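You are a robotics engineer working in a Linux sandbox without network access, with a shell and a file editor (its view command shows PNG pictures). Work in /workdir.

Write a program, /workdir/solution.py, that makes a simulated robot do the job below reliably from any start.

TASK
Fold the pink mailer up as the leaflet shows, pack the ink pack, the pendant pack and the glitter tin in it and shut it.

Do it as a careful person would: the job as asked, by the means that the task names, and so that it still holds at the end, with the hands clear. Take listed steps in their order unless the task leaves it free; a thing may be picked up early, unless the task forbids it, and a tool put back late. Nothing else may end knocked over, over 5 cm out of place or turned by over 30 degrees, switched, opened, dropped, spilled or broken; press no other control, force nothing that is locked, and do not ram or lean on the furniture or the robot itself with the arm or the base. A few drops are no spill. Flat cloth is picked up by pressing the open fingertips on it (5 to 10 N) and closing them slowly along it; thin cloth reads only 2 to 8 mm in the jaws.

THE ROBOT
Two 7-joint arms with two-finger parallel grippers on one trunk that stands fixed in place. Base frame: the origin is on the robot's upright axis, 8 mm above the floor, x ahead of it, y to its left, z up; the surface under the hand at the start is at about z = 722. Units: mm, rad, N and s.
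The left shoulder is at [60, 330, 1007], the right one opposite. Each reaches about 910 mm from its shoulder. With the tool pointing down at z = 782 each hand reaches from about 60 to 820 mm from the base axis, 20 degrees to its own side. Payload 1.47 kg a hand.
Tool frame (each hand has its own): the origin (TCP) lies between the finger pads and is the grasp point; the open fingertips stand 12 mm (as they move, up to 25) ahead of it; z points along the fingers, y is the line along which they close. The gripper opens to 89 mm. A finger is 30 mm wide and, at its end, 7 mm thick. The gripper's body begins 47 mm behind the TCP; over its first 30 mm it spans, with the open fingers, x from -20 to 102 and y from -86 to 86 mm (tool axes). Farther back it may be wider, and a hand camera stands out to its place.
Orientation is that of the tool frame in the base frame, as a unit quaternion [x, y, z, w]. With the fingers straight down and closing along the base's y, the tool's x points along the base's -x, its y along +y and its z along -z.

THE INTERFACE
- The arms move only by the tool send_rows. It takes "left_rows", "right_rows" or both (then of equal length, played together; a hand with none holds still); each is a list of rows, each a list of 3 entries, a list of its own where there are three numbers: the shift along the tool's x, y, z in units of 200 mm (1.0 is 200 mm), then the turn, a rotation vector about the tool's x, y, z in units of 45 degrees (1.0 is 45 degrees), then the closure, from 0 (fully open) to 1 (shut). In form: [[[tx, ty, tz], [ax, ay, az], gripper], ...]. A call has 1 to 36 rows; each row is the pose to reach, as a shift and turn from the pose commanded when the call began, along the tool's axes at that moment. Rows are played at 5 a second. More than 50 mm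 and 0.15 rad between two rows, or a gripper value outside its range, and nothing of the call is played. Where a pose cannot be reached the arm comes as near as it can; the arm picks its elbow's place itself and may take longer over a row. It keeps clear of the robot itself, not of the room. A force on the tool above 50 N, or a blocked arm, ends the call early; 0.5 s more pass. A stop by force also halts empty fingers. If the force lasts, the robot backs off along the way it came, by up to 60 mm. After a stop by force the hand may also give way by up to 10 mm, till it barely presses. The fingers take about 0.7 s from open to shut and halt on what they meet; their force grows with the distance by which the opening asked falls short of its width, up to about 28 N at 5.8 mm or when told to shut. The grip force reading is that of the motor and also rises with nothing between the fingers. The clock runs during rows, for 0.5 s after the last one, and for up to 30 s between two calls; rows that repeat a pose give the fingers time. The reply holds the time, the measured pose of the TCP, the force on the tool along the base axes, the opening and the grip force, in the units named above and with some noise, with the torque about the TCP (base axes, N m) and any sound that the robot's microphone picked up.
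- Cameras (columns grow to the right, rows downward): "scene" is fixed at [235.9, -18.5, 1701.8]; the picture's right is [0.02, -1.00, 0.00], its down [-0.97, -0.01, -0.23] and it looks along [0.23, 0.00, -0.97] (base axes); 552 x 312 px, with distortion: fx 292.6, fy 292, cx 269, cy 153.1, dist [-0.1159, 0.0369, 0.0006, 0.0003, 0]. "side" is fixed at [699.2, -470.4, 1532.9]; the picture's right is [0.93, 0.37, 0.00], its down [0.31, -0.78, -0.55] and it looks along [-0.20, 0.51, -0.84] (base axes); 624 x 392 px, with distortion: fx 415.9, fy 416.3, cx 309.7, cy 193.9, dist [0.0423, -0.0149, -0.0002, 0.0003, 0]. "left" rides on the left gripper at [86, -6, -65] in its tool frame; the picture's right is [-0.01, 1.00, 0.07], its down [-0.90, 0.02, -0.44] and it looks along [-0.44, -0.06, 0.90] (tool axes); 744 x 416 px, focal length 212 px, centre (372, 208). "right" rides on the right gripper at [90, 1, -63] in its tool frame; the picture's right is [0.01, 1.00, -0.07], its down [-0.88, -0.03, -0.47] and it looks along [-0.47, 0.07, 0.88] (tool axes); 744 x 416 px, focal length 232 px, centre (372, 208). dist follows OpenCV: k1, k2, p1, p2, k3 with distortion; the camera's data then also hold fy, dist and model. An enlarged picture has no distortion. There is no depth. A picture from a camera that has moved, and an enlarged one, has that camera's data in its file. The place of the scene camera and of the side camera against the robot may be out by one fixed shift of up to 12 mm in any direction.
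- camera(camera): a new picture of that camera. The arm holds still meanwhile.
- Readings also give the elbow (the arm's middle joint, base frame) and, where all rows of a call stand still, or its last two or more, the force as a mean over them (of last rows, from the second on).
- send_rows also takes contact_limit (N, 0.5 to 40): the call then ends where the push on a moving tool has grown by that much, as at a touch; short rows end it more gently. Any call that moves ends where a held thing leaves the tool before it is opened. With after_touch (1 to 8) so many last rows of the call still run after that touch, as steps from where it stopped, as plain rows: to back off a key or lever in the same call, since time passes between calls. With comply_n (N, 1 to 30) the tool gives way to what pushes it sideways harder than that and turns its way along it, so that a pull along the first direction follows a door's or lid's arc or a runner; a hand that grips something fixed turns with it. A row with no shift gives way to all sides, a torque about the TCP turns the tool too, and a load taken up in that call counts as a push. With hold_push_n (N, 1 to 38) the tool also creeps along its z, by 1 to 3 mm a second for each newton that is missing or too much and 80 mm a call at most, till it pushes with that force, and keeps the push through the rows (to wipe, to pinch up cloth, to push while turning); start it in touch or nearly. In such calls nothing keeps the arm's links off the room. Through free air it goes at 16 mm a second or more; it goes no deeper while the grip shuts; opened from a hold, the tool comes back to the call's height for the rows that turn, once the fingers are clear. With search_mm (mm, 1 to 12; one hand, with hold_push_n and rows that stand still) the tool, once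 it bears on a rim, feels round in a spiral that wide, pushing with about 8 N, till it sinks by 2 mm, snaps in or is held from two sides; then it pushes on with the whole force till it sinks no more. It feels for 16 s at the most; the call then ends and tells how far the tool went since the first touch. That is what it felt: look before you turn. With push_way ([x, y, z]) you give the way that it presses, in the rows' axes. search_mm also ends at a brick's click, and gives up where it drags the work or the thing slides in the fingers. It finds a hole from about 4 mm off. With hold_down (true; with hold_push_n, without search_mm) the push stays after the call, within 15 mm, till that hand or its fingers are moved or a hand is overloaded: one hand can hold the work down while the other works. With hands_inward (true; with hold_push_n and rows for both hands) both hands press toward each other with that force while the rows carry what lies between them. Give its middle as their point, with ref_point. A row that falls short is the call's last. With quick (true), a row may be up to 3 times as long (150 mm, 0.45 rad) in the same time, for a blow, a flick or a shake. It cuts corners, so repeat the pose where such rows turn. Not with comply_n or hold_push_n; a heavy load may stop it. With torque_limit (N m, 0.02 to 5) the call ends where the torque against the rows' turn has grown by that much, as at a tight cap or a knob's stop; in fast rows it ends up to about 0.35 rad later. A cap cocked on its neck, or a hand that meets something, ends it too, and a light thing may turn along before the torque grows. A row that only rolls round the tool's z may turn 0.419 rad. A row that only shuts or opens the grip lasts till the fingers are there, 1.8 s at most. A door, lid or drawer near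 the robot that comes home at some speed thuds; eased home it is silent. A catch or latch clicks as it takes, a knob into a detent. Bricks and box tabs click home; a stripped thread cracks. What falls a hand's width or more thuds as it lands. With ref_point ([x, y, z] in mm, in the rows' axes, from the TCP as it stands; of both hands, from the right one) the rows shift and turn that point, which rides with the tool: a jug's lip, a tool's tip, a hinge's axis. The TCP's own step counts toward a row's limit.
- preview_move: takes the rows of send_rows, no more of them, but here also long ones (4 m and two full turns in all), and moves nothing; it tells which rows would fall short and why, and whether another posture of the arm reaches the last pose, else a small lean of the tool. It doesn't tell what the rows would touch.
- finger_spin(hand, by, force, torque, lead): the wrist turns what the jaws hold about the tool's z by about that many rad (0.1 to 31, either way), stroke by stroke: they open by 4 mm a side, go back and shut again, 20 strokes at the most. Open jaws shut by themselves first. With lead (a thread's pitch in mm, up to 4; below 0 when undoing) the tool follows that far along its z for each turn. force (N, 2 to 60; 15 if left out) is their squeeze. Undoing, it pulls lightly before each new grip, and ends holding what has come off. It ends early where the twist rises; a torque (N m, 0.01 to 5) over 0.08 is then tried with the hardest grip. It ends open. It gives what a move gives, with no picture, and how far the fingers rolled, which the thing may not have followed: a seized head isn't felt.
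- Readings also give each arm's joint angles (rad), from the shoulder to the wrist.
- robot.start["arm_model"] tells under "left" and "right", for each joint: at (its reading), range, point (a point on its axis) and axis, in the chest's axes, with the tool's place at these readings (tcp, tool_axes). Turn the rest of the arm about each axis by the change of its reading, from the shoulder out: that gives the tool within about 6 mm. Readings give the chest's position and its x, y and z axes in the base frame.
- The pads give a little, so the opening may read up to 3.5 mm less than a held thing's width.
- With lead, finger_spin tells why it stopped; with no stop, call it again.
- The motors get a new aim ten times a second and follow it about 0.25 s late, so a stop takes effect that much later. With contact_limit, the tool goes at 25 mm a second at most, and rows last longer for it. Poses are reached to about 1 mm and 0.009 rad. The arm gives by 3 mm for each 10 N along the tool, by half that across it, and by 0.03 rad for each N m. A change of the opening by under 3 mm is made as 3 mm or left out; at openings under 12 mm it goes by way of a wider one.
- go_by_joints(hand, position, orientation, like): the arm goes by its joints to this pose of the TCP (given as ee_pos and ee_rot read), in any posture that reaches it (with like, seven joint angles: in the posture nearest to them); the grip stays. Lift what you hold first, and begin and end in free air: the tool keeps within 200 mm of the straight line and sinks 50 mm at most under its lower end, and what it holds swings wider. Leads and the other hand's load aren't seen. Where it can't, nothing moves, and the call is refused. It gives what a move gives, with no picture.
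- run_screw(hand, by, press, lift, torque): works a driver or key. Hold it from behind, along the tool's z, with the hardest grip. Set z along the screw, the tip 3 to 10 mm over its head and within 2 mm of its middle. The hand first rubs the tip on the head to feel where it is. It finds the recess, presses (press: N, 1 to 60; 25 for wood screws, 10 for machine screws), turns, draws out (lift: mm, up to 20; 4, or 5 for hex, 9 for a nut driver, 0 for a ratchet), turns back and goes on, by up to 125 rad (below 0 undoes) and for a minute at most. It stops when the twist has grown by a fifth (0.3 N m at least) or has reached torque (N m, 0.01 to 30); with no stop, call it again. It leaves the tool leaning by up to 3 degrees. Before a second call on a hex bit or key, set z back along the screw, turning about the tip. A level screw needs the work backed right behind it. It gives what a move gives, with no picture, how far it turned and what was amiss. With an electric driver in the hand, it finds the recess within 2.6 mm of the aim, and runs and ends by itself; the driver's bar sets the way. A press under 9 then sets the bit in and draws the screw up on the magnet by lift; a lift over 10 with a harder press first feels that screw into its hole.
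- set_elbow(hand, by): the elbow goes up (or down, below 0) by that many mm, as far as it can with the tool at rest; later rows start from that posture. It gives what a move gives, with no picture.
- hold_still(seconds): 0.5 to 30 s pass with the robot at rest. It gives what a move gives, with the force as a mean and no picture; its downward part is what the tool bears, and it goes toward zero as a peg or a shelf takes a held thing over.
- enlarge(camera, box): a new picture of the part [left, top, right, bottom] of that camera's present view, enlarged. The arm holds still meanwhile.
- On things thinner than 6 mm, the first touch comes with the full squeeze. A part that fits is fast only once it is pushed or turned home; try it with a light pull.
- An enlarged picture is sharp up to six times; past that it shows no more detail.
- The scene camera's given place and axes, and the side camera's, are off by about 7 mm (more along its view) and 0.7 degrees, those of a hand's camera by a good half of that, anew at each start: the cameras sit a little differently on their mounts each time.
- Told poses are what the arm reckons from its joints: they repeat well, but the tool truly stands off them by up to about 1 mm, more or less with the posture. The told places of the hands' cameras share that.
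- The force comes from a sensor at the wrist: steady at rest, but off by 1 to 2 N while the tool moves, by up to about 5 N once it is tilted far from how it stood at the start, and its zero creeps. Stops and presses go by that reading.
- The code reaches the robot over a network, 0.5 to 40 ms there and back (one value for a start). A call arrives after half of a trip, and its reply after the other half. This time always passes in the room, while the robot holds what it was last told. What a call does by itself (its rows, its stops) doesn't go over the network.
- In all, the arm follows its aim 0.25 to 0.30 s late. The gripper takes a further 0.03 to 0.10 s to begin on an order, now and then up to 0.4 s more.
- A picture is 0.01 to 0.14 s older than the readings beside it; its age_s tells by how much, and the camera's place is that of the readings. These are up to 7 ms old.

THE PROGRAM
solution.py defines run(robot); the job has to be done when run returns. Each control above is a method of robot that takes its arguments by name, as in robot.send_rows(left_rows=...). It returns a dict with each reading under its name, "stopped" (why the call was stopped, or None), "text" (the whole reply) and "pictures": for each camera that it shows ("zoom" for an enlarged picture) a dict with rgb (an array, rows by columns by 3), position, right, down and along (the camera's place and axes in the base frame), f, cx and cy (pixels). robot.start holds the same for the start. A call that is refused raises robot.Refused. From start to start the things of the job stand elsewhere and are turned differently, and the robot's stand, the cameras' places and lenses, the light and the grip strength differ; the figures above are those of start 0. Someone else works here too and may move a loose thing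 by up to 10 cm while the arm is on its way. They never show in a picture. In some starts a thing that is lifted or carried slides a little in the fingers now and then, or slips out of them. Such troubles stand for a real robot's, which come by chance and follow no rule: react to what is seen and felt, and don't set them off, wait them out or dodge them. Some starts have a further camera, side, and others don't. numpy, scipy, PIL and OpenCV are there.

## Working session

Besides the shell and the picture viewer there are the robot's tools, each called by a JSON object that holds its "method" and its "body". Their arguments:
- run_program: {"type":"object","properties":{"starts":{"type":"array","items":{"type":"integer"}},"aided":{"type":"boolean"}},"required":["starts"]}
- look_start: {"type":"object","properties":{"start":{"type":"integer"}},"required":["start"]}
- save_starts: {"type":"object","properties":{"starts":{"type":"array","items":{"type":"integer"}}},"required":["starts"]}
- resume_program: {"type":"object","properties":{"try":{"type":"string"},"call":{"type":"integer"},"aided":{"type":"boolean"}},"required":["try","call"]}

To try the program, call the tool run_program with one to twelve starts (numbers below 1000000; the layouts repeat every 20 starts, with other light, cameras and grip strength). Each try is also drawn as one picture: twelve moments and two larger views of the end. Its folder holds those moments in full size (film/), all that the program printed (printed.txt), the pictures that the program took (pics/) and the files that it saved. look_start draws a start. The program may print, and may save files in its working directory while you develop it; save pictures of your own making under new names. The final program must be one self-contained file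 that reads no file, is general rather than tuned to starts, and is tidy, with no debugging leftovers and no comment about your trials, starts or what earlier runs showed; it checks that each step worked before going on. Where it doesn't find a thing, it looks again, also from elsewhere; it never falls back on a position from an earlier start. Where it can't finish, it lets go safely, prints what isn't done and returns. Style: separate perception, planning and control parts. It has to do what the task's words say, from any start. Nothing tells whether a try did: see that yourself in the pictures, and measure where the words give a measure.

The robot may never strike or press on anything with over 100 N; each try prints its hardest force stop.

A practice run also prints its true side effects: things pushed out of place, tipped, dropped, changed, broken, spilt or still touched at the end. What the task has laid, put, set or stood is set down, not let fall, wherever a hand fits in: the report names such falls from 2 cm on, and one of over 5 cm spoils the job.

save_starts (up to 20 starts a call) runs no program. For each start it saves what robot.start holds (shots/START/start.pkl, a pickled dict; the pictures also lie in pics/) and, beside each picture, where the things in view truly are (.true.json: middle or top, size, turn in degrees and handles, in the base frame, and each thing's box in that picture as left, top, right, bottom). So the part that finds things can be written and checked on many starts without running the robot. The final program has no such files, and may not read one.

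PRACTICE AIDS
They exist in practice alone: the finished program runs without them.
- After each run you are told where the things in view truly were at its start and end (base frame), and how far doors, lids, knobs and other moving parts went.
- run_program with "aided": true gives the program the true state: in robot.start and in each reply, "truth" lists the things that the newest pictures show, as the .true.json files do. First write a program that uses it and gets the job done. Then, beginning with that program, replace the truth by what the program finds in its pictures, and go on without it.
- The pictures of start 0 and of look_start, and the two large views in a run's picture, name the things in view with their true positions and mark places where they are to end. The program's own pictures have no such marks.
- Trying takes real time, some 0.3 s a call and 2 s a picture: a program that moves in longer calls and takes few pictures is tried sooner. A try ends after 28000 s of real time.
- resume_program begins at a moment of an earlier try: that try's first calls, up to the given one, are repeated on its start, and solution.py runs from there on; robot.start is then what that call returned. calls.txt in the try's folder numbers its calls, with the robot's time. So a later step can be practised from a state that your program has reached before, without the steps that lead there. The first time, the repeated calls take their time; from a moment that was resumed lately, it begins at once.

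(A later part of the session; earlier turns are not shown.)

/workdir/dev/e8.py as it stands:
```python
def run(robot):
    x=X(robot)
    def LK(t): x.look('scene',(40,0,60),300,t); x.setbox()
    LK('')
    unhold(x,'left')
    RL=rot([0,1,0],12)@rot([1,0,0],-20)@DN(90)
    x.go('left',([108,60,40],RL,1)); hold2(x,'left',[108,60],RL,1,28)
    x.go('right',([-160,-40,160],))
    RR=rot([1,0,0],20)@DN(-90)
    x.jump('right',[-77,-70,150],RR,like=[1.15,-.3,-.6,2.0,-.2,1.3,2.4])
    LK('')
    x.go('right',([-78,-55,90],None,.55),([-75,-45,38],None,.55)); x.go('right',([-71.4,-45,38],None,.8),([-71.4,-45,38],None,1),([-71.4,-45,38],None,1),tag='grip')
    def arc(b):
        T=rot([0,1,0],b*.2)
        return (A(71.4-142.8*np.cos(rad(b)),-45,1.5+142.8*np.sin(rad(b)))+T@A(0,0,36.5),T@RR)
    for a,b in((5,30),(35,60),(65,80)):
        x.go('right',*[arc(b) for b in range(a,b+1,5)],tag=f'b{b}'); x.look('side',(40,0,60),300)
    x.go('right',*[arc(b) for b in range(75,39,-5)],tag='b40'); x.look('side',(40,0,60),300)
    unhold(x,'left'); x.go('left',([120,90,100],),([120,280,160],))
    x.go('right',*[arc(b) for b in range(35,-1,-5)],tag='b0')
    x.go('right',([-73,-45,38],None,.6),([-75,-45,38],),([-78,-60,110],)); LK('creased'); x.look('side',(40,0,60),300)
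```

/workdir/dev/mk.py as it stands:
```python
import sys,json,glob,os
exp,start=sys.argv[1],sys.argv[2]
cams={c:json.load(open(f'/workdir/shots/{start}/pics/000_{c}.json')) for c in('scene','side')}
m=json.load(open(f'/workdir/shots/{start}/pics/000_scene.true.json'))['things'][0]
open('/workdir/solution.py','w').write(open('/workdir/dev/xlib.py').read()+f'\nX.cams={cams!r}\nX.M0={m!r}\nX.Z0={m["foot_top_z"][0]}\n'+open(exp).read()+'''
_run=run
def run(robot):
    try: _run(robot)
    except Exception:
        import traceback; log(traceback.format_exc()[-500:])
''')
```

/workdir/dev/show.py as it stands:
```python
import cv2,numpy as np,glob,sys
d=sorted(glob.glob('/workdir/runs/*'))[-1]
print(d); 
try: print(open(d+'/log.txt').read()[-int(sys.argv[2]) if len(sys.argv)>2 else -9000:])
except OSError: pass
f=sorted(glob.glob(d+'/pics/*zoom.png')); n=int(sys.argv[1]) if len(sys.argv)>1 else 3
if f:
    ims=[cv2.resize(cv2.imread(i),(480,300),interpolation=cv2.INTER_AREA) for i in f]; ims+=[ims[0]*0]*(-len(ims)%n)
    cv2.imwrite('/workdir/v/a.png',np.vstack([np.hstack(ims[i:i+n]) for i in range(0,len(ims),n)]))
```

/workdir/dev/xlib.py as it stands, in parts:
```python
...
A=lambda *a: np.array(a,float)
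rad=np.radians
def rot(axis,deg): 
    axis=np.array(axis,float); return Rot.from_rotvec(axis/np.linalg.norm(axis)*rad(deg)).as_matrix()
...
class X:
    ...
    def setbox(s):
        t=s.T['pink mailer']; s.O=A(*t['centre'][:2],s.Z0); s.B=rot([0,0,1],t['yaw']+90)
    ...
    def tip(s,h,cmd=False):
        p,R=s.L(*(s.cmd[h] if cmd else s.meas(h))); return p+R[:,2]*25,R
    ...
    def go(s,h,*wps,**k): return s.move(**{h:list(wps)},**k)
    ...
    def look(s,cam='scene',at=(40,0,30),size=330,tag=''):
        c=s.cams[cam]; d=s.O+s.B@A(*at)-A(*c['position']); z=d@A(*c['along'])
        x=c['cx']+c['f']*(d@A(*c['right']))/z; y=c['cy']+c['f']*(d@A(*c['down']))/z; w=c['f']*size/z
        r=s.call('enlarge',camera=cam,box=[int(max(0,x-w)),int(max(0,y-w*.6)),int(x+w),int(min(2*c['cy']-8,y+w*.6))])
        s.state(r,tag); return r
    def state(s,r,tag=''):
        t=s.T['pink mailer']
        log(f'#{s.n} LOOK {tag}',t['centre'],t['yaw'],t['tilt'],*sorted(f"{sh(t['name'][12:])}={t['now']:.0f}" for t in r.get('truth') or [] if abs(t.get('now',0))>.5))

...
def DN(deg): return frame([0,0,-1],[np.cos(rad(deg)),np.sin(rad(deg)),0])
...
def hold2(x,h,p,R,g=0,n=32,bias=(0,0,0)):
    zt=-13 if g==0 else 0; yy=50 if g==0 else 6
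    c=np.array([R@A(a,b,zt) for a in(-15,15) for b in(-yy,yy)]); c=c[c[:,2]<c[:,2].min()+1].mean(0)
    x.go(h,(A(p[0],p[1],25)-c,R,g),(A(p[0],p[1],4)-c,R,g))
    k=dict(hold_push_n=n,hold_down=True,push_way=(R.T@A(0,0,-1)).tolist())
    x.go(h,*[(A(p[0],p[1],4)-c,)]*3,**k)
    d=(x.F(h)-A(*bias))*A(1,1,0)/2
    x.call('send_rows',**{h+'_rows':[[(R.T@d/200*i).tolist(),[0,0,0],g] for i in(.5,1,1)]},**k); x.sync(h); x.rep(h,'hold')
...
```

{"method": "resume_program", "body": {"try": "016_start1", "call": 78, "aided": true}}

```text
start 1: the program ran to its end; ended at 192 s after 25 calls; force stops 0; side effects: none; picture: runs/018_start1/film.png
truly, at the start (base frame, mm): pink mailer middle [401.0, -6.0, 729.0], turned -96.0 degrees; ink pack middle [584.0, -274.0, 737.0], turned 99.0 degrees; pink mailer inside top [405.0, -6.0, 731.0], turned -96.0 degrees; pendant pack middle [732.0, 191.0, 736.0], turned 12.0 degrees; glitter tin middle [573.0, 238.0, 736.0], turned -98.0 degrees; pink mailer right back ear middle [489.0, -159.0, 729.0], turned to 0.0 degrees (shut 90.0, open 0.0); pink mailer right outer wall middle [385.0, -153.0, 729.0], turned to 0.0 degrees (shut 90.0, open 0.0); pink mailer right wall top middle [381.0, -190.0, 729.0], turned to 0.0 degrees (shut 90.0, open 0.0); pink mailer right inner wall middle [377.0, -226.0, 729.0], turned to 0.0 degrees (shut 90.0, open 0.0); pink mailer left wall top middle [420.0, 178.0, 729.0], turned to 0.0 degrees (shut 90.0, open 0.0); pink mailer left outer wall middle [417.0, 141.0, 729.0], turned to 0.0 degrees (shut 90.0, open 0.0); pink mailer left inner wall middle [424.0, 214.0, 729.0], turned to 0.0 degrees (shut 90.0, open 0.0); pink mailer left back ear middle [520.0, 124.0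, 729.0], turned to 0.0 degrees (shut 90.0, open 0.0); pink mailer back wall middle [506.0, -17.0, 729.0], turned to -0.0 degrees (shut 90.0, open 0.0); pink mailer right front ear middle [282.0, -136.0, 729.0], turned to -0.0 degrees (shut 90.0, open 0.0); pink mailer right lid wing middle [597.0, -156.0, 729.0], turned to 0.0 degrees (shut 90.0, open 0.0)
truly, at the end (base frame, mm): pink mailer middle [401.0, -4.0, 730.0], turned -94.0 degrees; ink pack middle [584.0, -274.0, 737.0], turned 99.0 degrees; pink mailer inside top [405.0, -4.0, 731.0], turned -94.0 degrees; pendant pack middle [732.0, 191.0, 736.0], turned 12.0 degrees; glitter tin middle [573.0, 238.0, 736.0], turned -98.0 degrees; pink mailer front wall middle [319.0, 2.0, 762.0], turned to 71.3 degrees (shut 90.0, open 0.0); pink mailer right front ear middle [306.0, -140.0, 759.0], turned to -8.9 degrees (shut 90.0, open 0.0); pink mailer right outer wall middle [392.0, -151.0, 730.0], turned to 0.6 degrees (shut 90.0, open 0.0); pink mailer right wall top middle [389.0, -188.0, 730.0], turned to -0.0 degrees (shut 90.0, open 0.0); pink mailer left lid wing middle [605.0, 111.0, 793.0], turned to 0.2 degrees (shut 90.0, open 0.0); pink mailer right inner wall middle [387.0, -225.0, 731.0], turned to -0.0 degrees (shut 90.0, open 0.0); pink mailer left back ear middle [511.0, 132.0, 744.0], turned to 0.0 degrees (shut 90.0, open 0.0); pink mailer back wall middle [503.0, -10.0, 745.0], turned to 27.1 degrees (shut 90.0, open 0.0); pink mailer left inner wall middle [416.0, 217.0, 730.0], turned to -0.0 degrees (shut 90.0, open 0.0); pink mailer right back ear middle [493.0, -152.0, 744.0], turned to 0.1 degrees (shut 90.0, open 0.0); pink mailer left front ear middle [324.0, 144.0, 759.0], turned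 to -8.9 degrees (shut 90.0, open 0.0)
truly, parts that move: pink mailer right back ear turns from 90 (shut) to 0 (open) degrees: 0 at the start, 0 to 0.1 on the way, 0.1 at the end; pink mailer right outer wall turns from 90 (shut) to 0 (open) degrees: 0 at the start, 0 to 0.9 on the way, 0.6 at the end; pink mailer right wall top turns from 90 (shut) to 0 (open) degrees: 0 at the start, 0 to 0 on the way, -0 at the end; pink mailer right inner wall turns from 90 (shut) to 0 (open) degrees: 0 at the start, 0 to 0 on the way, -0 at the end; pink mailer left wall top turns from 90 (shut) to 0 (open) degrees: 0 at the start, 0 to 0 on the way, -0 at the end; pink mailer left outer wall turns from 90 (shut) to 0 (open) degrees: 0 at the start, 0 to 1.4 on the way, 0.5 at the end; pink mailer left inner wall turns from 90 (shut) to 0 (open) degrees: 0 at the start, 0 to 0 on the way, -0 at the end; pink mailer left back ear turns from 90 (shut) to 0 (open) degrees: 0 at the start, 0 to 0 on the way, 0 at the end
```

```bash
cd /workdir && python3 dev/show.py 4
```

```text
/workdir/runs/018_start1
#1 LOOK  [404.0, -6.0, 729.0] -94.0 0 FW=81 LFE=-9 RFE=-9
#2  l 30.1,47.4,10.4 e -8.4,2.2,-17.4 F -1.1,-0.1,0.6  
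#6 hold l 103.9,45.3,7.3 F -2.8,-0.2,26.0  
   q right 0.5,-0.4,0.1,2.7,0.5,0.7,1.9
#9 LOOK  [400.0, -5.0, 730.0] -94.0 0 FW=81 RFE=-9
#11 grip r -71.7,-45.1,38.2 F -1.8,-0.4,0.2 gap 3.1 oF -3.4,-0.2,27.7  
#12 b30 r -49.0,-45.9,108.0 F -1.0,-2.3,-2.5 gap 2.9 oF -3.3,-0.0,28.1  
#13 LOOK  [409.0, -6.0, 765.0] -94.0 29 BW=29 FW=67 LOW=1 RFE=-9 ROW=1
#14 b60 r 6.9,-45.9,160.2 F -2.4,-3.2,-1.4 gap 3.1 oF -2.4,-0.5,26.6  
#15 LOOK  [435.0, -8.0, 791.0] -94.0 59 BW=59 FW=44 LOW=1 RFE=-9 ROW=1
#16 b80 r 56.1,-46.0,177.3 F -2.2,-2.4,-1.3 gap 2.9 oF -2.9,-0.5,27.7  
#17 LOOK  [459.0, -9.0, 800.0] -94.0 79 BW=79 FW=27 LFE=-9 LOW=1 RFE=-9 ROW=1
#18 b40 r -32.8,-45.6,129.9 F -0.1,-3.1,-0.3 gap 3.1 oF -3.2,-0.0,27.8  
#19 LOOK  [417.0, -6.0, 776.0] -94.0 40 BW=40 FW=58 LOW=1 RFE=-9 ROW=1
#20  l 102.7,46.4,12.0 e -5.5,1.7,-15.5 F -0.7,0.2,0.0  
#22 b0 r -70.7,-44.4,38.0 F 0.3,0.1,1.0 gap 2.9  
#24 LOOK creased [401.0, -4.0, 730.0] -94.0 0 BW=27 FW=71 LFE=-9 RFE=-9 ROW=1
#25 LOOK  [401.0, -4.0, 730.0] -94.0 0 BW=27 FW=71 LFE=-9 RFE=-9 ROW=1
```

View /workdir/v/a.png

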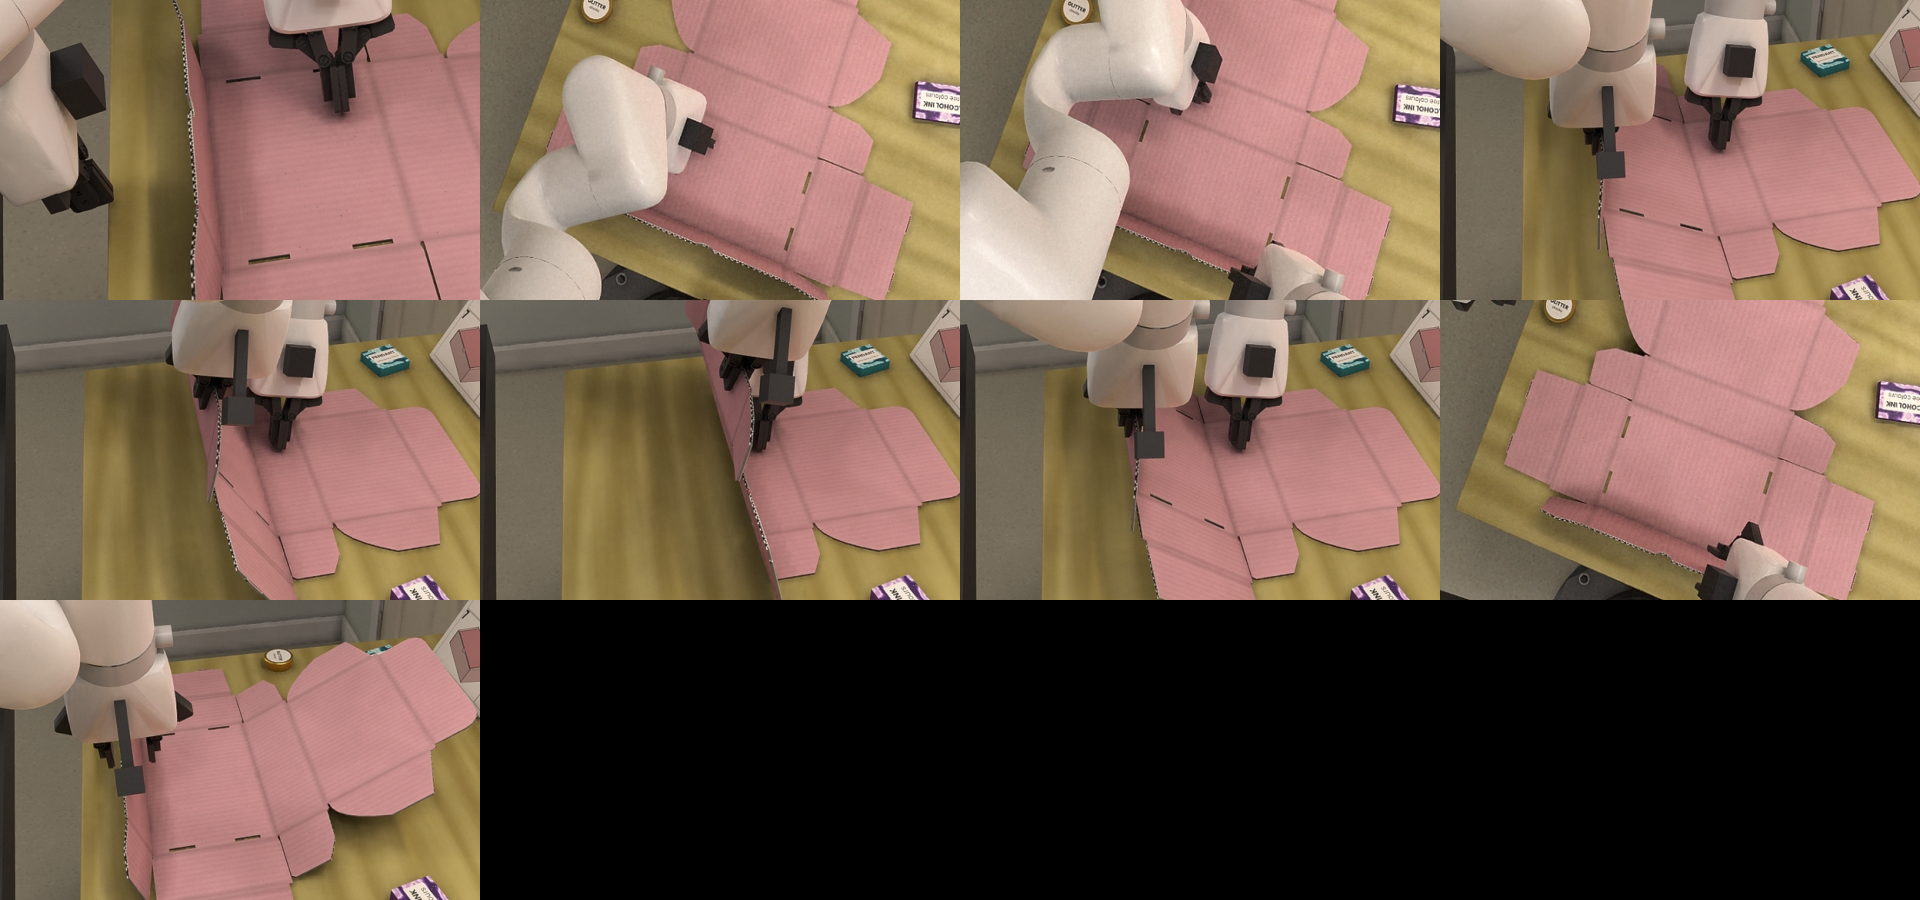

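```bash
cd /workdir
cat > dev/e9.py <<'E'
def run(robot):
    x=X(robot)
    def LK(t): x.look('scene',(20,0,60),300,t); x.setbox()
    LK('')
    RR=rot([1,0,0],25)@DN(-90)
    x.go('right',([-60,-100,130],),([0,-215,110],RR,0)); hold2(x,'right',[0,-215],RR,0,20)
    LK('')
    a=27
    RL=rot([1,0,0],-35)@DN(90)
    def P(th,r,dv=0): 
        return (A(71.4+r*np.cos(rad(th))+7,125+dv,r*np.sin(rad(th))),RL,1)
    p=P(a,200)[0]
    x.go('left',([p[0]+15,200,p[2]+50],RL,1),([p[0]+15,150,p[2]-30],),([p[0]+10,115,p[2]-30],)); LK('')
    w=[P(th,np.interp(th,[30,60,90],[170,160,155]),np.interp(th,[30,90],[-15,-15])) for th in range(int(a),150,4)]
    for i in range(0,len(w),6):
        x.go('left',*w[i:i+6],tag='sweep'); x.look('scene',(20,0,60),300)
    x.go('left',*[P(th,155,-15) for th in range(144,56,-6)]); x.go('left',(x.tip('left')[0]+A(0,110,20),)); LK('done')
E
python3 dev/mk.py dev/e9.py 1
```

```text
(no output)
```

{"method": "resume_program", "body": {"try": "018_start1", "call": 103, "aided": true}}

```text
start 1: the program ran to its end; ended at 215 s after 23 calls; force stops 0; side effects: gift mailer right inner is still touched; picture: runs/019_start1/film.png
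truly, at the start (base frame, mm): pink mailer middle [401.0, -6.0, 729.0], turned -96.0 degrees; ink pack middle [584.0, -274.0, 737.0], turned 99.0 degrees; pink mailer inside top [405.0, -6.0, 731.0], turned -96.0 degrees; pendant pack middle [732.0, 191.0, 736.0], turned 12.0 degrees; glitter tin middle [573.0, 238.0, 736.0], turned -98.0 degrees; pink mailer right back ear middle [489.0, -159.0, 729.0], turned to 0.0 degrees (shut 90.0, open 0.0); pink mailer right outer wall middle [385.0, -153.0, 729.0], turned to 0.0 degrees (shut 90.0, open 0.0); pink mailer right wall top middle [381.0, -190.0, 729.0], turned to 0.0 degrees (shut 90.0, open 0.0); pink mailer right inner wall middle [377.0, -226.0, 729.0], turned to 0.0 degrees (shut 90.0, open 0.0); pink mailer left wall top middle [420.0, 178.0, 729.0], turned to 0.0 degrees (shut 90.0, open 0.0); pink mailer left outer wall middle [417.0, 141.0, 729.0], turned to 0.0 degrees (shut 90.0, open 0.0); pink mailer left inner wall middle [424.0, 214.0, 729.0], turned to 0.0 degrees (shut 90.0, open 0.0); pink mailer left back ear middle [520.0, 124.0, 729.0], turned to 0.0 degrees (shut 90.0, open 0.0); pink mailer back wall middle [506.0, -17.0, 729.0], turned to -0.0 degrees (shut 90.0, open 0.0); pink mailer right front ear middle [282.0, -136.0, 729.0], turned to -0.0 degrees (shut 90.0, open 0.0); pink mailer right lid wing middle [597.0, -156.0, 729.0], turned to 0.0 degrees (shut 90.0, open 0.0)
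truly, at the end (base frame, mm): pink mailer middle [399.0, -4.0, 730.0], turned -93.0 degrees; ink pack middle [584.0, -274.0, 737.0], turned 99.0 degrees; pink mailer inside top [403.0, -4.0, 731.0], turned -93.0 degrees; pendant pack middle [732.0, 191.0, 736.0], turned 12.0 degrees; glitter tin middle [573.0, 238.0, 736.0], turned -98.0 degrees; pink mailer right inner wall middle [387.0, -225.0, 729.0], turned to 0.3 degrees (shut 90.0, open 0.0); pink mailer right wall top middle [389.0, -189.0, 729.0], turned to 0.1 degrees (shut 90.0, open 0.0); pink mailer right outer wall middle [391.0, -151.0, 730.0], turned to -0.5 degrees (shut 90.0, open 0.0); pink mailer right front ear middle [304.0, -141.0, 759.0], turned to -8.8 degrees (shut 90.0, open 0.0); pink mailer right back ear middle [477.0, -151.0, 760.0], turned to -1.1 degrees (shut 90.0, open 0.0); pink mailer left lid wing middle [531.0, 117.0, 858.0], turned to 1.0 degrees (shut 90.0, open 0.0); pink mailer right lid wing middle [518.0, -138.0, 858.0], turned to 0.1 degrees (shut 90.0, open 0.0); pink mailer left back ear middle [491.0, 134.0, 759.0], turned to -1.1 degrees (shut 90.0, open 0.0); pink mailer front wall middle [316.0, 0.0, 762.0], turned to 71.2 degrees (shut 90.0, open 0.0); pink mailer back wall middle [484.0, -8.0, 761.0], turned to 65.6 degrees (shut 90.0, open 0.0); pink mailer tuck flap middle [562.0, -12.0, 949.0], turned to -0.0 degrees (shut 90.0, open 0.0)
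truly, parts that move: pink mailer right back ear turns from 90 (shut) to 0 (open) degrees: 0 at the start, -4.2 to 0.1 on the way, -1.1 at the end; pink mailer right outer wall turns from 90 (shut) to 0 (open) degrees: 0 at the start, -0.5 to 0.9 on the way, -0.5 at the end; pink mailer right wall top turns from 90 (shut) to 0 (open) degrees: 0 at the start, -0.2 to 0.1 on the way, 0.1 at the end; pink mailer right inner wall turns from 90 (shut) to 0 (open) degrees: 0 at the start, 0 to 0.3 on the way, 0.3 at the end; pink mailer left wall top turns from 90 (shut) to 0 (open) degrees: 0 at the start, 0 to 0 on the way, -0 at the end; pink mailer left outer wall turns from 90 (shut) to 0 (open) degrees: 0 at the start, 0 to 1.4 on the way, 0 at the end; pink mailer left inner wall turns from 90 (shut) to 0 (open) degrees: 0 at the start, 0 to 0 on the way, -0 at the end; pink mailer left back ear turns from 90 (shut) to 0 (open) degrees: 0 at the start, -4.2 to 0 on the way, -1.1 at the end
```

```bash
cd /workdir && python3 dev/show.py 4
```

```text
/workdir/runs/019_start1
#1 LOOK  [401.0, -4.0, 730.0] -94.0 0 BW=27 FW=71 LFE=-9 RFE=-9 ROW=1
#5 hold r -0.4,-196.6,-3.4 F -1.5,0.4,19.2  
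#6 LOOK  [401.0, -4.0, 730.0] -94.0 0 BW=27 FW=71 RFE=-9
#8 LOOK  [401.0, -4.0, 730.0] -94.0 0 BW=27 RFE=-9
#9 sweep l 192.0,112.3,122.8 e 1.5,2.3,2.6 F 1.1,3.3,3.8 oF -2.1,-1.0,19.2  
#10 LOOK  [399.0, -4.0, 729.0] -93.0 0 BW=53 L=3 LLW=5 RFE=-9
#11 sweep l 130.2,110.2,151.2 e 0.3,0.2,1.7 F -0.1,1.0,3.3 oF -2.0,-0.5,18.6  
#12 LOOK  [399.0, -4.0, 730.0] -93.0 0 BW=71 L=6 LLW=6 RFE=-9
#13 sweep l 65.6,109.6,154.8 F -0.7,0.8,1.4 oF -2.0,-0.4,19.2  
#14 LOOK  [399.0, -4.0, 730.0] -93.0 0 BW=91 L=8 LLW=3 RFE=-9
#15 sweep l 4.1,109.9,136.9 e 0.9,-0.1,1.4 F -0.7,-0.6,1.5 oF -1.9,-0.5,18.3  
#16 LOOK  [399.0, -4.0, 730.0] -93.0 0 L=7 LLW=3 RFE=-9
#17 sweep l -44.2,110.0,94.4 F 0.7,0.0,2.6 oF -2.4,-0.3,19.4  
#18 LOOK  [399.0, -4.0, 730.0] -93.0 0 L=12 LBE=-2 LFE=-9 LLW=7 RBE=-2 RFE=-9
#19 sweep l -49.7,110.0,86.4 e 1.9,0.0,2.0 F 0.8,-0.3,3.1 oF -2.3,-0.4,19.4  
#20 LOOK  [399.0, -4.0, 730.0] -93.0 0 L=16 LBE=-4 LFE=-9 LLW=8 RBE=-4 RFE=-9
#23 LOOK done [399.0, -4.0, 730.0] -93.0 0 BW=66 FW=71 LBE=-1 LLW=1 RBE=-1 RFE=-9
```

View /workdir/v/a.png

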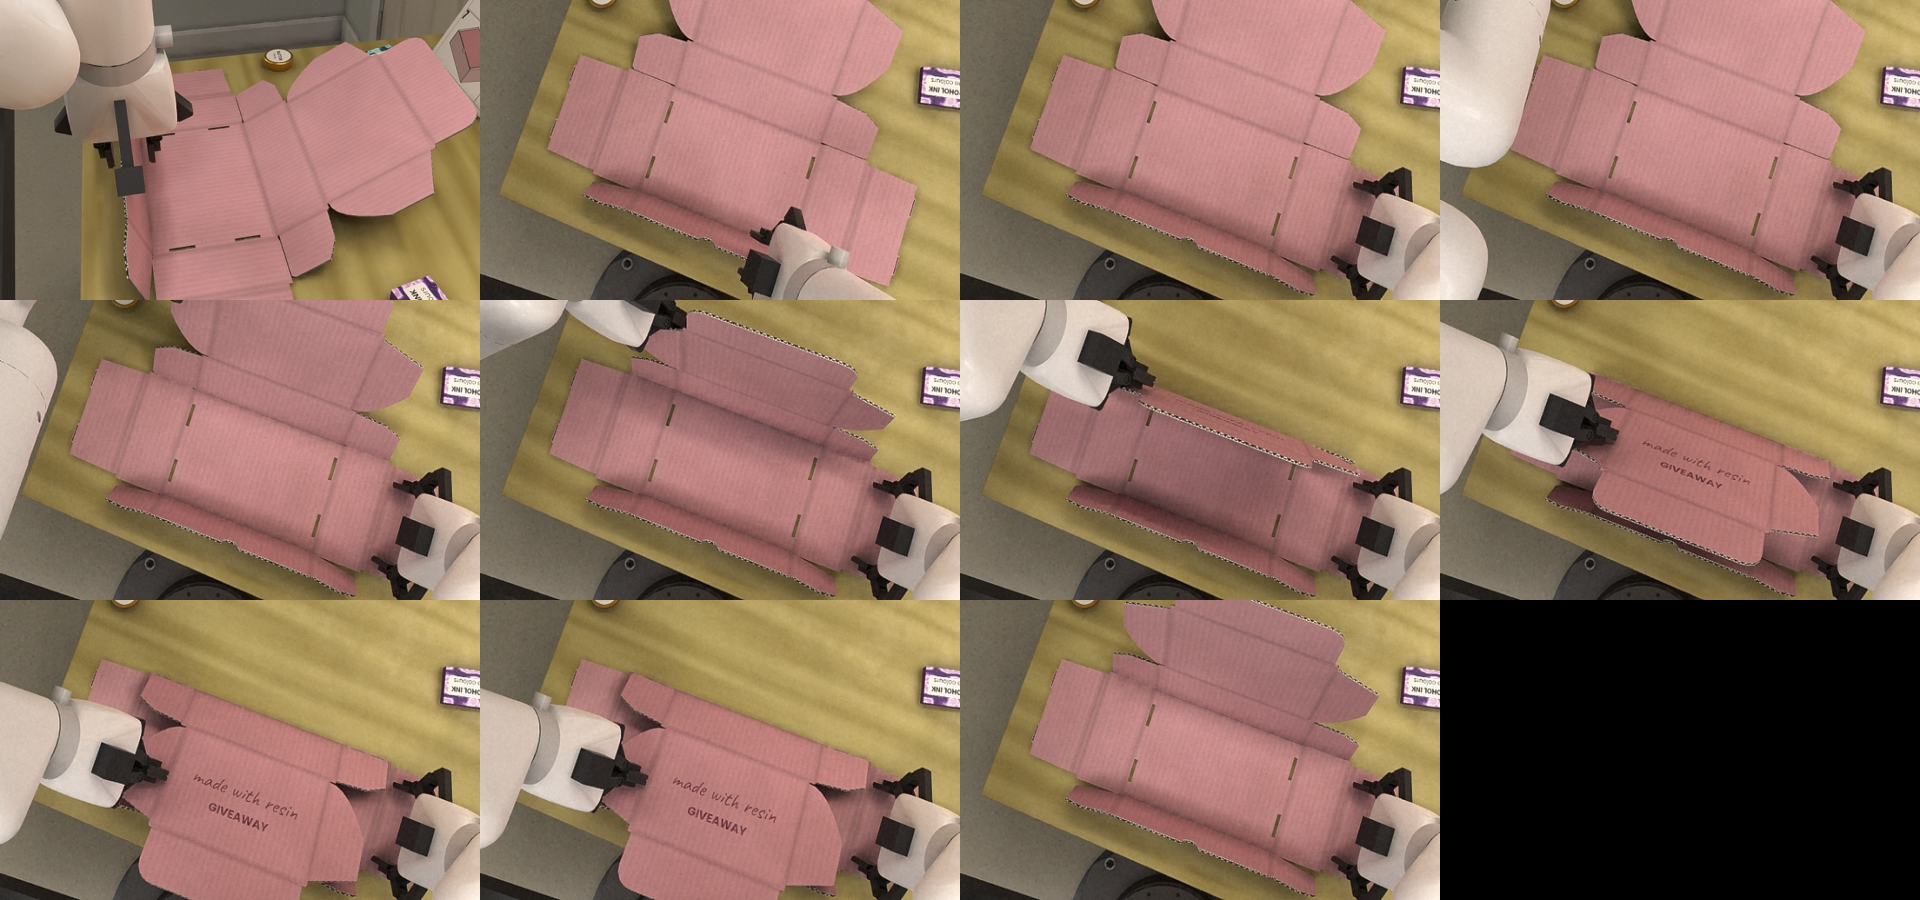

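```bash
cd /workdir
cat > dev/e10.py <<'E'
def run(robot):
    x=X(robot)
    def LK(t): x.look('scene',(60,0,60),200,t); x.setbox()
    LK('')
    def P(th):
        f=lambda a,b: np.interp(th,[100,128],[a,b])
        r=f(155,58); R=rot([0,1,0],f(0,15))@rot([1,0,0],-f(35,10))@DN(90)
        n=A(np.sin(rad(th)),0,-np.cos(rad(th)))
        off=abs(n@R[:,0])*15+abs(n@R[:,1])*6+1.5
        return (A(71.4+r*np.cos(rad(th)),f(110,40),1.5+r*np.sin(rad(th)))+n*off,R,1)
    x.go('left',(P(56)[0]+A(0,80,0),))
    for top in(150,157,163):
        w=[P(t) for t in list(range(56,top-1,4))+[top]]
        x.go('left',*w,tag='in'); x.look('scene',(60,0,30),70)
        x.go('left',*w[::-2],w[0]); LK(f'rel{top}')
    x.go('left',(x.tip('left')[0]+A(0,110,20),)); LK('done')
E
python3 dev/mk.py dev/e10.py 1
```

```text
(no output)
```

{"method": "resume_program", "body": {"try": "019_start1", "call": 126, "aided": true}}

```text
start 1: the program ran to its end; ended at 248 s after 16 calls; force stops 0; side effects: gift mailer right inner is still touched; picture: runs/020_start1/film.png
truly, at the start (base frame, mm): pink mailer middle [401.0, -6.0, 729.0], turned -96.0 degrees; ink pack middle [584.0, -274.0, 737.0], turned 99.0 degrees; pink mailer inside top [405.0, -6.0, 731.0], turned -96.0 degrees; pendant pack middle [732.0, 191.0, 736.0], turned 12.0 degrees; glitter tin middle [573.0, 238.0, 736.0], turned -98.0 degrees; pink mailer right back ear middle [489.0, -159.0, 729.0], turned to 0.0 degrees (shut 90.0, open 0.0); pink mailer right outer wall middle [385.0, -153.0, 729.0], turned to 0.0 degrees (shut 90.0, open 0.0); pink mailer right wall top middle [381.0, -190.0, 729.0], turned to 0.0 degrees (shut 90.0, open 0.0); pink mailer right inner wall middle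 [377.0, -226.0, 729.0], turned to 0.0 degrees (shut 90.0, open 0.0); pink mailer left wall top middle [420.0, 178.0, 729.0], turned to 0.0 degrees (shut 90.0, open 0.0); pink mailer left outer wall middle [417.0, 141.0, 729.0], turned to 0.0 degrees (shut 90.0, open 0.0); pink mailer left inner wall middle [424.0, 214.0, 729.0], turned to 0.0 degrees (shut 90.0, open 0.0); pink mailer left back ear middle [520.0, 124.0, 729.0], turned to 0.0 degrees (shut 90.0, open 0.0); pink mailer back wall middle [506.0, -17.0, 729.0], turned to -0.0 degrees (shut 90.0, open 0.0); pink mailer right front ear middle [282.0, -136.0, 729.0], turned to -0.0 degrees (shut 90.0, open 0.0); pink mailer right lid wing middle [597.0, -156.0, 729.0], turned to 0.0 degrees (shut 90.0, open 0.0)
truly, at the end (base frame, mm): pink mailer middle [401.0, -6.0, 730.0], turned -94.0 degrees; ink pack middle [584.0, -274.0, 737.0], turned 99.0 degrees; pink mailer inside top [405.0, -7.0, 731.0], turned -94.0 degrees; pendant pack middle [732.0, 191.0, 736.0], turned 12.0 degrees; glitter tin middle [573.0, 238.0, 736.0], turned -98.0 degrees; pink mailer right inner wall middle [387.0, -227.0, 729.0], turned to 0.1 degrees (shut 90.0, open 0.0); pink mailer right wall top middle [389.0, -191.0, 729.0], turned to -0.1 degrees (shut 90.0, open 0.0); pink mailer right outer wall middle [391.0, -153.0, 729.0], turned to -0.0 degrees (shut 90.0, open 0.0); pink mailer right front ear middle [305.0, -142.0, 759.0], turned to -8.7 degrees (shut 90.0, open 0.0); pink mailer right back ear middle [476.0, -154.0, 760.0], turned to -5.2 degrees (shut 90.0, open 0.0); pink mailer left lid wing middle [520.0, 114.0, 864.0], turned to -0.4 degrees (shut 90.0, open 0.0); pink mailer right lid wing middle [503.0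, -141.0, 864.0], turned to 0.1 degrees (shut 90.0, open 0.0); pink mailer left back ear middle [494.0, 130.0, 760.0], turned to -5.2 degrees (shut 90.0, open 0.0); pink mailer front wall middle [319.0, -1.0, 762.0], turned to 71.3 degrees (shut 90.0, open 0.0); pink mailer back wall middle [483.0, -12.0, 762.0], turned to 72.5 degrees (shut 90.0, open 0.0); pink mailer left inner wall middle [416.0, 215.0, 730.0], turned to -0.0 degrees (shut 90.0, open 0.0)
truly, parts that move: pink mailer right back ear turns from 90 (shut) to 0 (open) degrees: 0 at the start, -13.2 to 0.1 on the way, -5.2 at the end; pink mailer right outer wall turns from 90 (shut) to 0 (open) degrees: 0 at the start, -2.9 to 0.6 on the way, -0 at the end; pink mailer right wall top turns from 90 (shut) to 0 (open) degrees: 0 at the start, -0.2 to 0.9 on the way, -0.1 at the end; pink mailer right inner wall turns from 90 (shut) to 0 (open) degrees: 0 at the start, 0 to 1.3 on the way, 0.1 at the end; pink mailer left wall top turns from 90 (shut) to 0 (open) degrees: 0 at the start, 0 to 0 on the way, -0 at the end; pink mailer left outer wall turns from 90 (shut) to 0 (open) degrees: 0 at the start, 0 to 0.5 on the way, 0 at the end; pink mailer left inner wall turns from 90 (shut) to 0 (open) degrees: 0 at the start, 0 to 0 on the way, -0 at the end; pink mailer left back ear turns from 90 (shut) to 0 (open) degrees: 0 at the start, -13.2 to 0 on the way, -5.2 at the end
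```

```bash
cd /workdir && python3 dev/show.py 4
```

```text
/workdir/runs/020_start1
#1 LOOK  [399.0, -4.0, 730.0] -93.0 0 BW=66 FW=71 LBE=-1 LLW=1 RBE=-1 RFE=-9
#3 in l 31.0,40.1,42.7 e 7.0,0.1,7.4 F 6.5,1.4,12.5 oF -1.9,-2.6,19.8  
#4 LOOK  [402.0, -6.0, 729.0] -94.0 0 BW=141 L=2 LBE=-7 LLW=1 RBE=-7 RFE=-9
#6 LOOK rel150 [401.0, -6.0, 731.0] -94.0 1 BW=68 L=2 LBE=-1 LLW=-1 RBE=-1 RFE=-9 RIW=1 ROW=-3 RWT=1
#7 in l 28.8,39.8,40.5 e 8.8,-0.2,11.9 F 6.8,2.5,18.8 oF -2.0,-1.8,19.6  
#8 LOOK  [401.0, -6.0, 729.0] -94.0 0 BW=142 L=2 LBE=-8 LLW=1 RBE=-8 RFE=-9
#10 LOOK rel157 [401.0, -6.0, 731.0] -94.0 1 BW=68 L=2 LBE=-1 LLW=-1 RBE=-1 RFE=-9 RIW=1 ROW=-2 RWT=1
#11 in l 27.8,39.9,38.5 e 10.6,-0.1,15.9 F 6.5,2.1,27.6 oF -2.0,-1.7,19.2  
#12 LOOK  [402.0, -7.0, 729.0] -94.0 0 BW=144 L=2 LBE=-13 LLW=1 RBE=-13 RFE=-9
#14 LOOK rel163 [401.0, -7.0, 731.0] -94.0 1 BW=73 L=2 LBE=-5 LLW=-1 RBE=-5 RFE=-9 RIW=1 ROW=-3 RWT=1
#16 LOOK done [401.0, -6.0, 730.0] -94.0 0 BW=72 FW=71 LBE=-5 RBE=-5 RFE=-9
```

View /workdir/v/a.png

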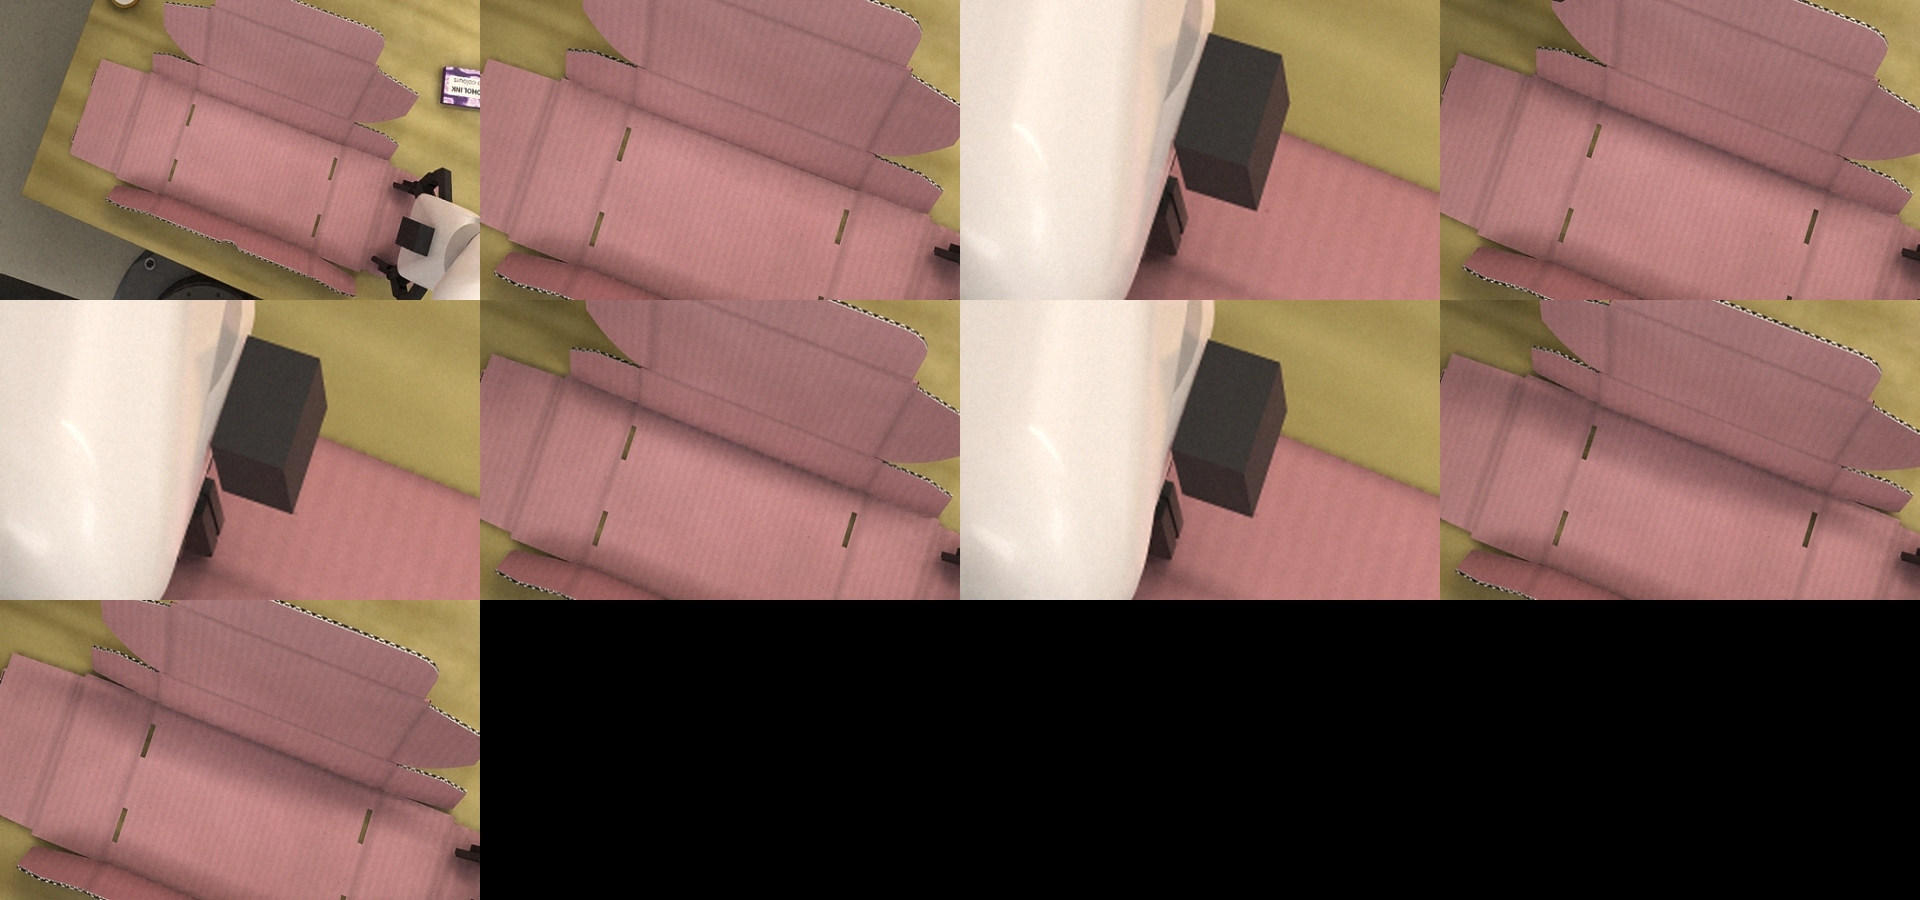

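```bash
cd /workdir
python3 -c "
import pickle,numpy as np
s=pickle.load(open('shots/1/start.pkl','rb'))
print(s.keys())
m=s['arm_model']
for h in m:
    print(h, m[h] if not isinstance(m[h],dict) else '')
    if isinstance(m[h],dict):
        for k,v in m[h].items():
            if isinstance(v,list) and isinstance(v[0],dict):
                for j in v: print('  ',j)
            else: print('  ',k,v)
print(s['text'][:1500])
"; ls dev
```

```text
dict_keys(['stopped', 'text', 'time_s', 'left_ee_pos', 'left_ee_rot', 'left_wrist_force', 'left_torque', 'left_finger_gap', 'left_grip_force', 'left_joint angles', 'left_elbow', 'right_ee_pos', 'right_ee_rot', 'right_wrist_force', 'right_torque', 'right_finger_gap', 'right_grip_force', 'right_joint angles', 'right_elbow', 'chest position', 'chest axes', 'pictures', 'arm_model'])
left 
   at [0.88837, -0.25709, -0.40963, 2.03331, -0.10367, 1.34722, -2.62498]
   range [[-3.05433, 3.05433], [-2.02458, 2.05949], [-3.05433, 3.05433], [-0.05236, 3.15905], [-3.05433, 3.05433], [-1.65806, 3.10669], [-3.05433, 3.05433]]
   point [[60.0, 330.0, 0.0], [60.0, 330.0, 0.0], [13.0, 387.8, 283.4], [58.6, 364.8, 295.6], [368.3, 199.2, 294.5], [368.3, 199.2, 294.5], [434.3, 161.9, 197.4]]
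   axis [[0.0, 0.0, -1.0], [0.7761, 0.6306, 0.0], [0.1603, -0.1973, -0.9671], [0.4689, 0.8774, -0.1013], [-0.8489, 0.4794, 0.2228], [0.4916, 0.8708, -0.0003], [0.0011, -0.0002, 1.0]]
   slides [False, False, False, False, False, False, False]
   tcp [434.2, 161.9, 47.6]
   tool_axes [[-1.0, -0.0026, 0.0011], [-0.0026, 1.0, 0.0002], [-0.0011, 0.0002, -1.0]]
right 
   at [1.15087, -0.24644, -0.62657, 2.04622, -0.1487, 1.29957, -2.56249]
   range [[-3.05433, 3.05433], [-2.02458, 2.05949], [-3.05433, 3.05433], [-0.05236, 3.15905], [-3.05433, 3.05433], [-1.65806, 3.10669], [-3.05433, 3.05433]]
   point [[60.0, -330.0, 0.0], [60.0, -330.0, 0.0], [30.9, -395.3, 284.2], [75.8, -370.1, 294.5], [375.5, -188.0, 276.5], [375.5, -188.0, 276.5], [439.0, -146.4, 179.4]]
   axis [[0.0, 0.0, 1.0], [-0.9131, 0.4077, 0.0], [-0.0994, -0.2227, 0.9698], [-0.5078, 0.8495, 0.143], [0.8063, 0.5271, -0.2683], [-0.5471, 0.8371, 0.0002], [-0.0005, -0.0001, -1.0]]
   slides [False, False, False, False, False, False, False]
   tcp [439.0, -146.4, 29.6]
   tool_axes [[-1.0, 0.0001, 0.0005], [0.0001, 1.0, -0.0001], [-0.0005, -0.0001, -1.0]]
time_s: 0.0
left_ee_pos: [434.2, 161.9, 1054.7]
left_ee_rot: [-0.001, 1.0, 0.0, -0.001]
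left_wrist_force: [0.0, 0.0, 0.0]
left_torque: [0.0, 0.0, 0.0]
left_finger_gap: 88.9
left_grip_force: 0.1
left_joint angles: [0.888, -0.257, -0.41, 2.033, -0.103, 1.347, -2.625]
left_elbow: [58.8, 364.9, 1303.1]
right_ee_pos: [438.8, -146.4, 1036.4]
right_ee_rot: [0.0, 1.0, 0.0, 0.0]
right_wrist_force: [0.0, 0.0, 0.0]
right_torque: [0.0, 0.0, 0.0]
right_finger_gap: 88.9
right_grip_force: 0.0
right_joint angles: [1.15, -0.246, -0.627, 2.046, -0.148, 1.3, -2.562]
right_elbow: [76.2, -369.8, 1302.0]
chest position: [-0.1, -0.2, 1007.0]
chest axes: [[1.0, -0.0001, 0.0], [0.0001, 1.0, 0.0], [0.0, 0.0, 1.0]]
e1.py
e10.py
e2.py
e3.py
e4.py
e5.py
e6.py
e7.py
e8.py
e9.py
mk.py
rect.py
show.py
xlib.py
```

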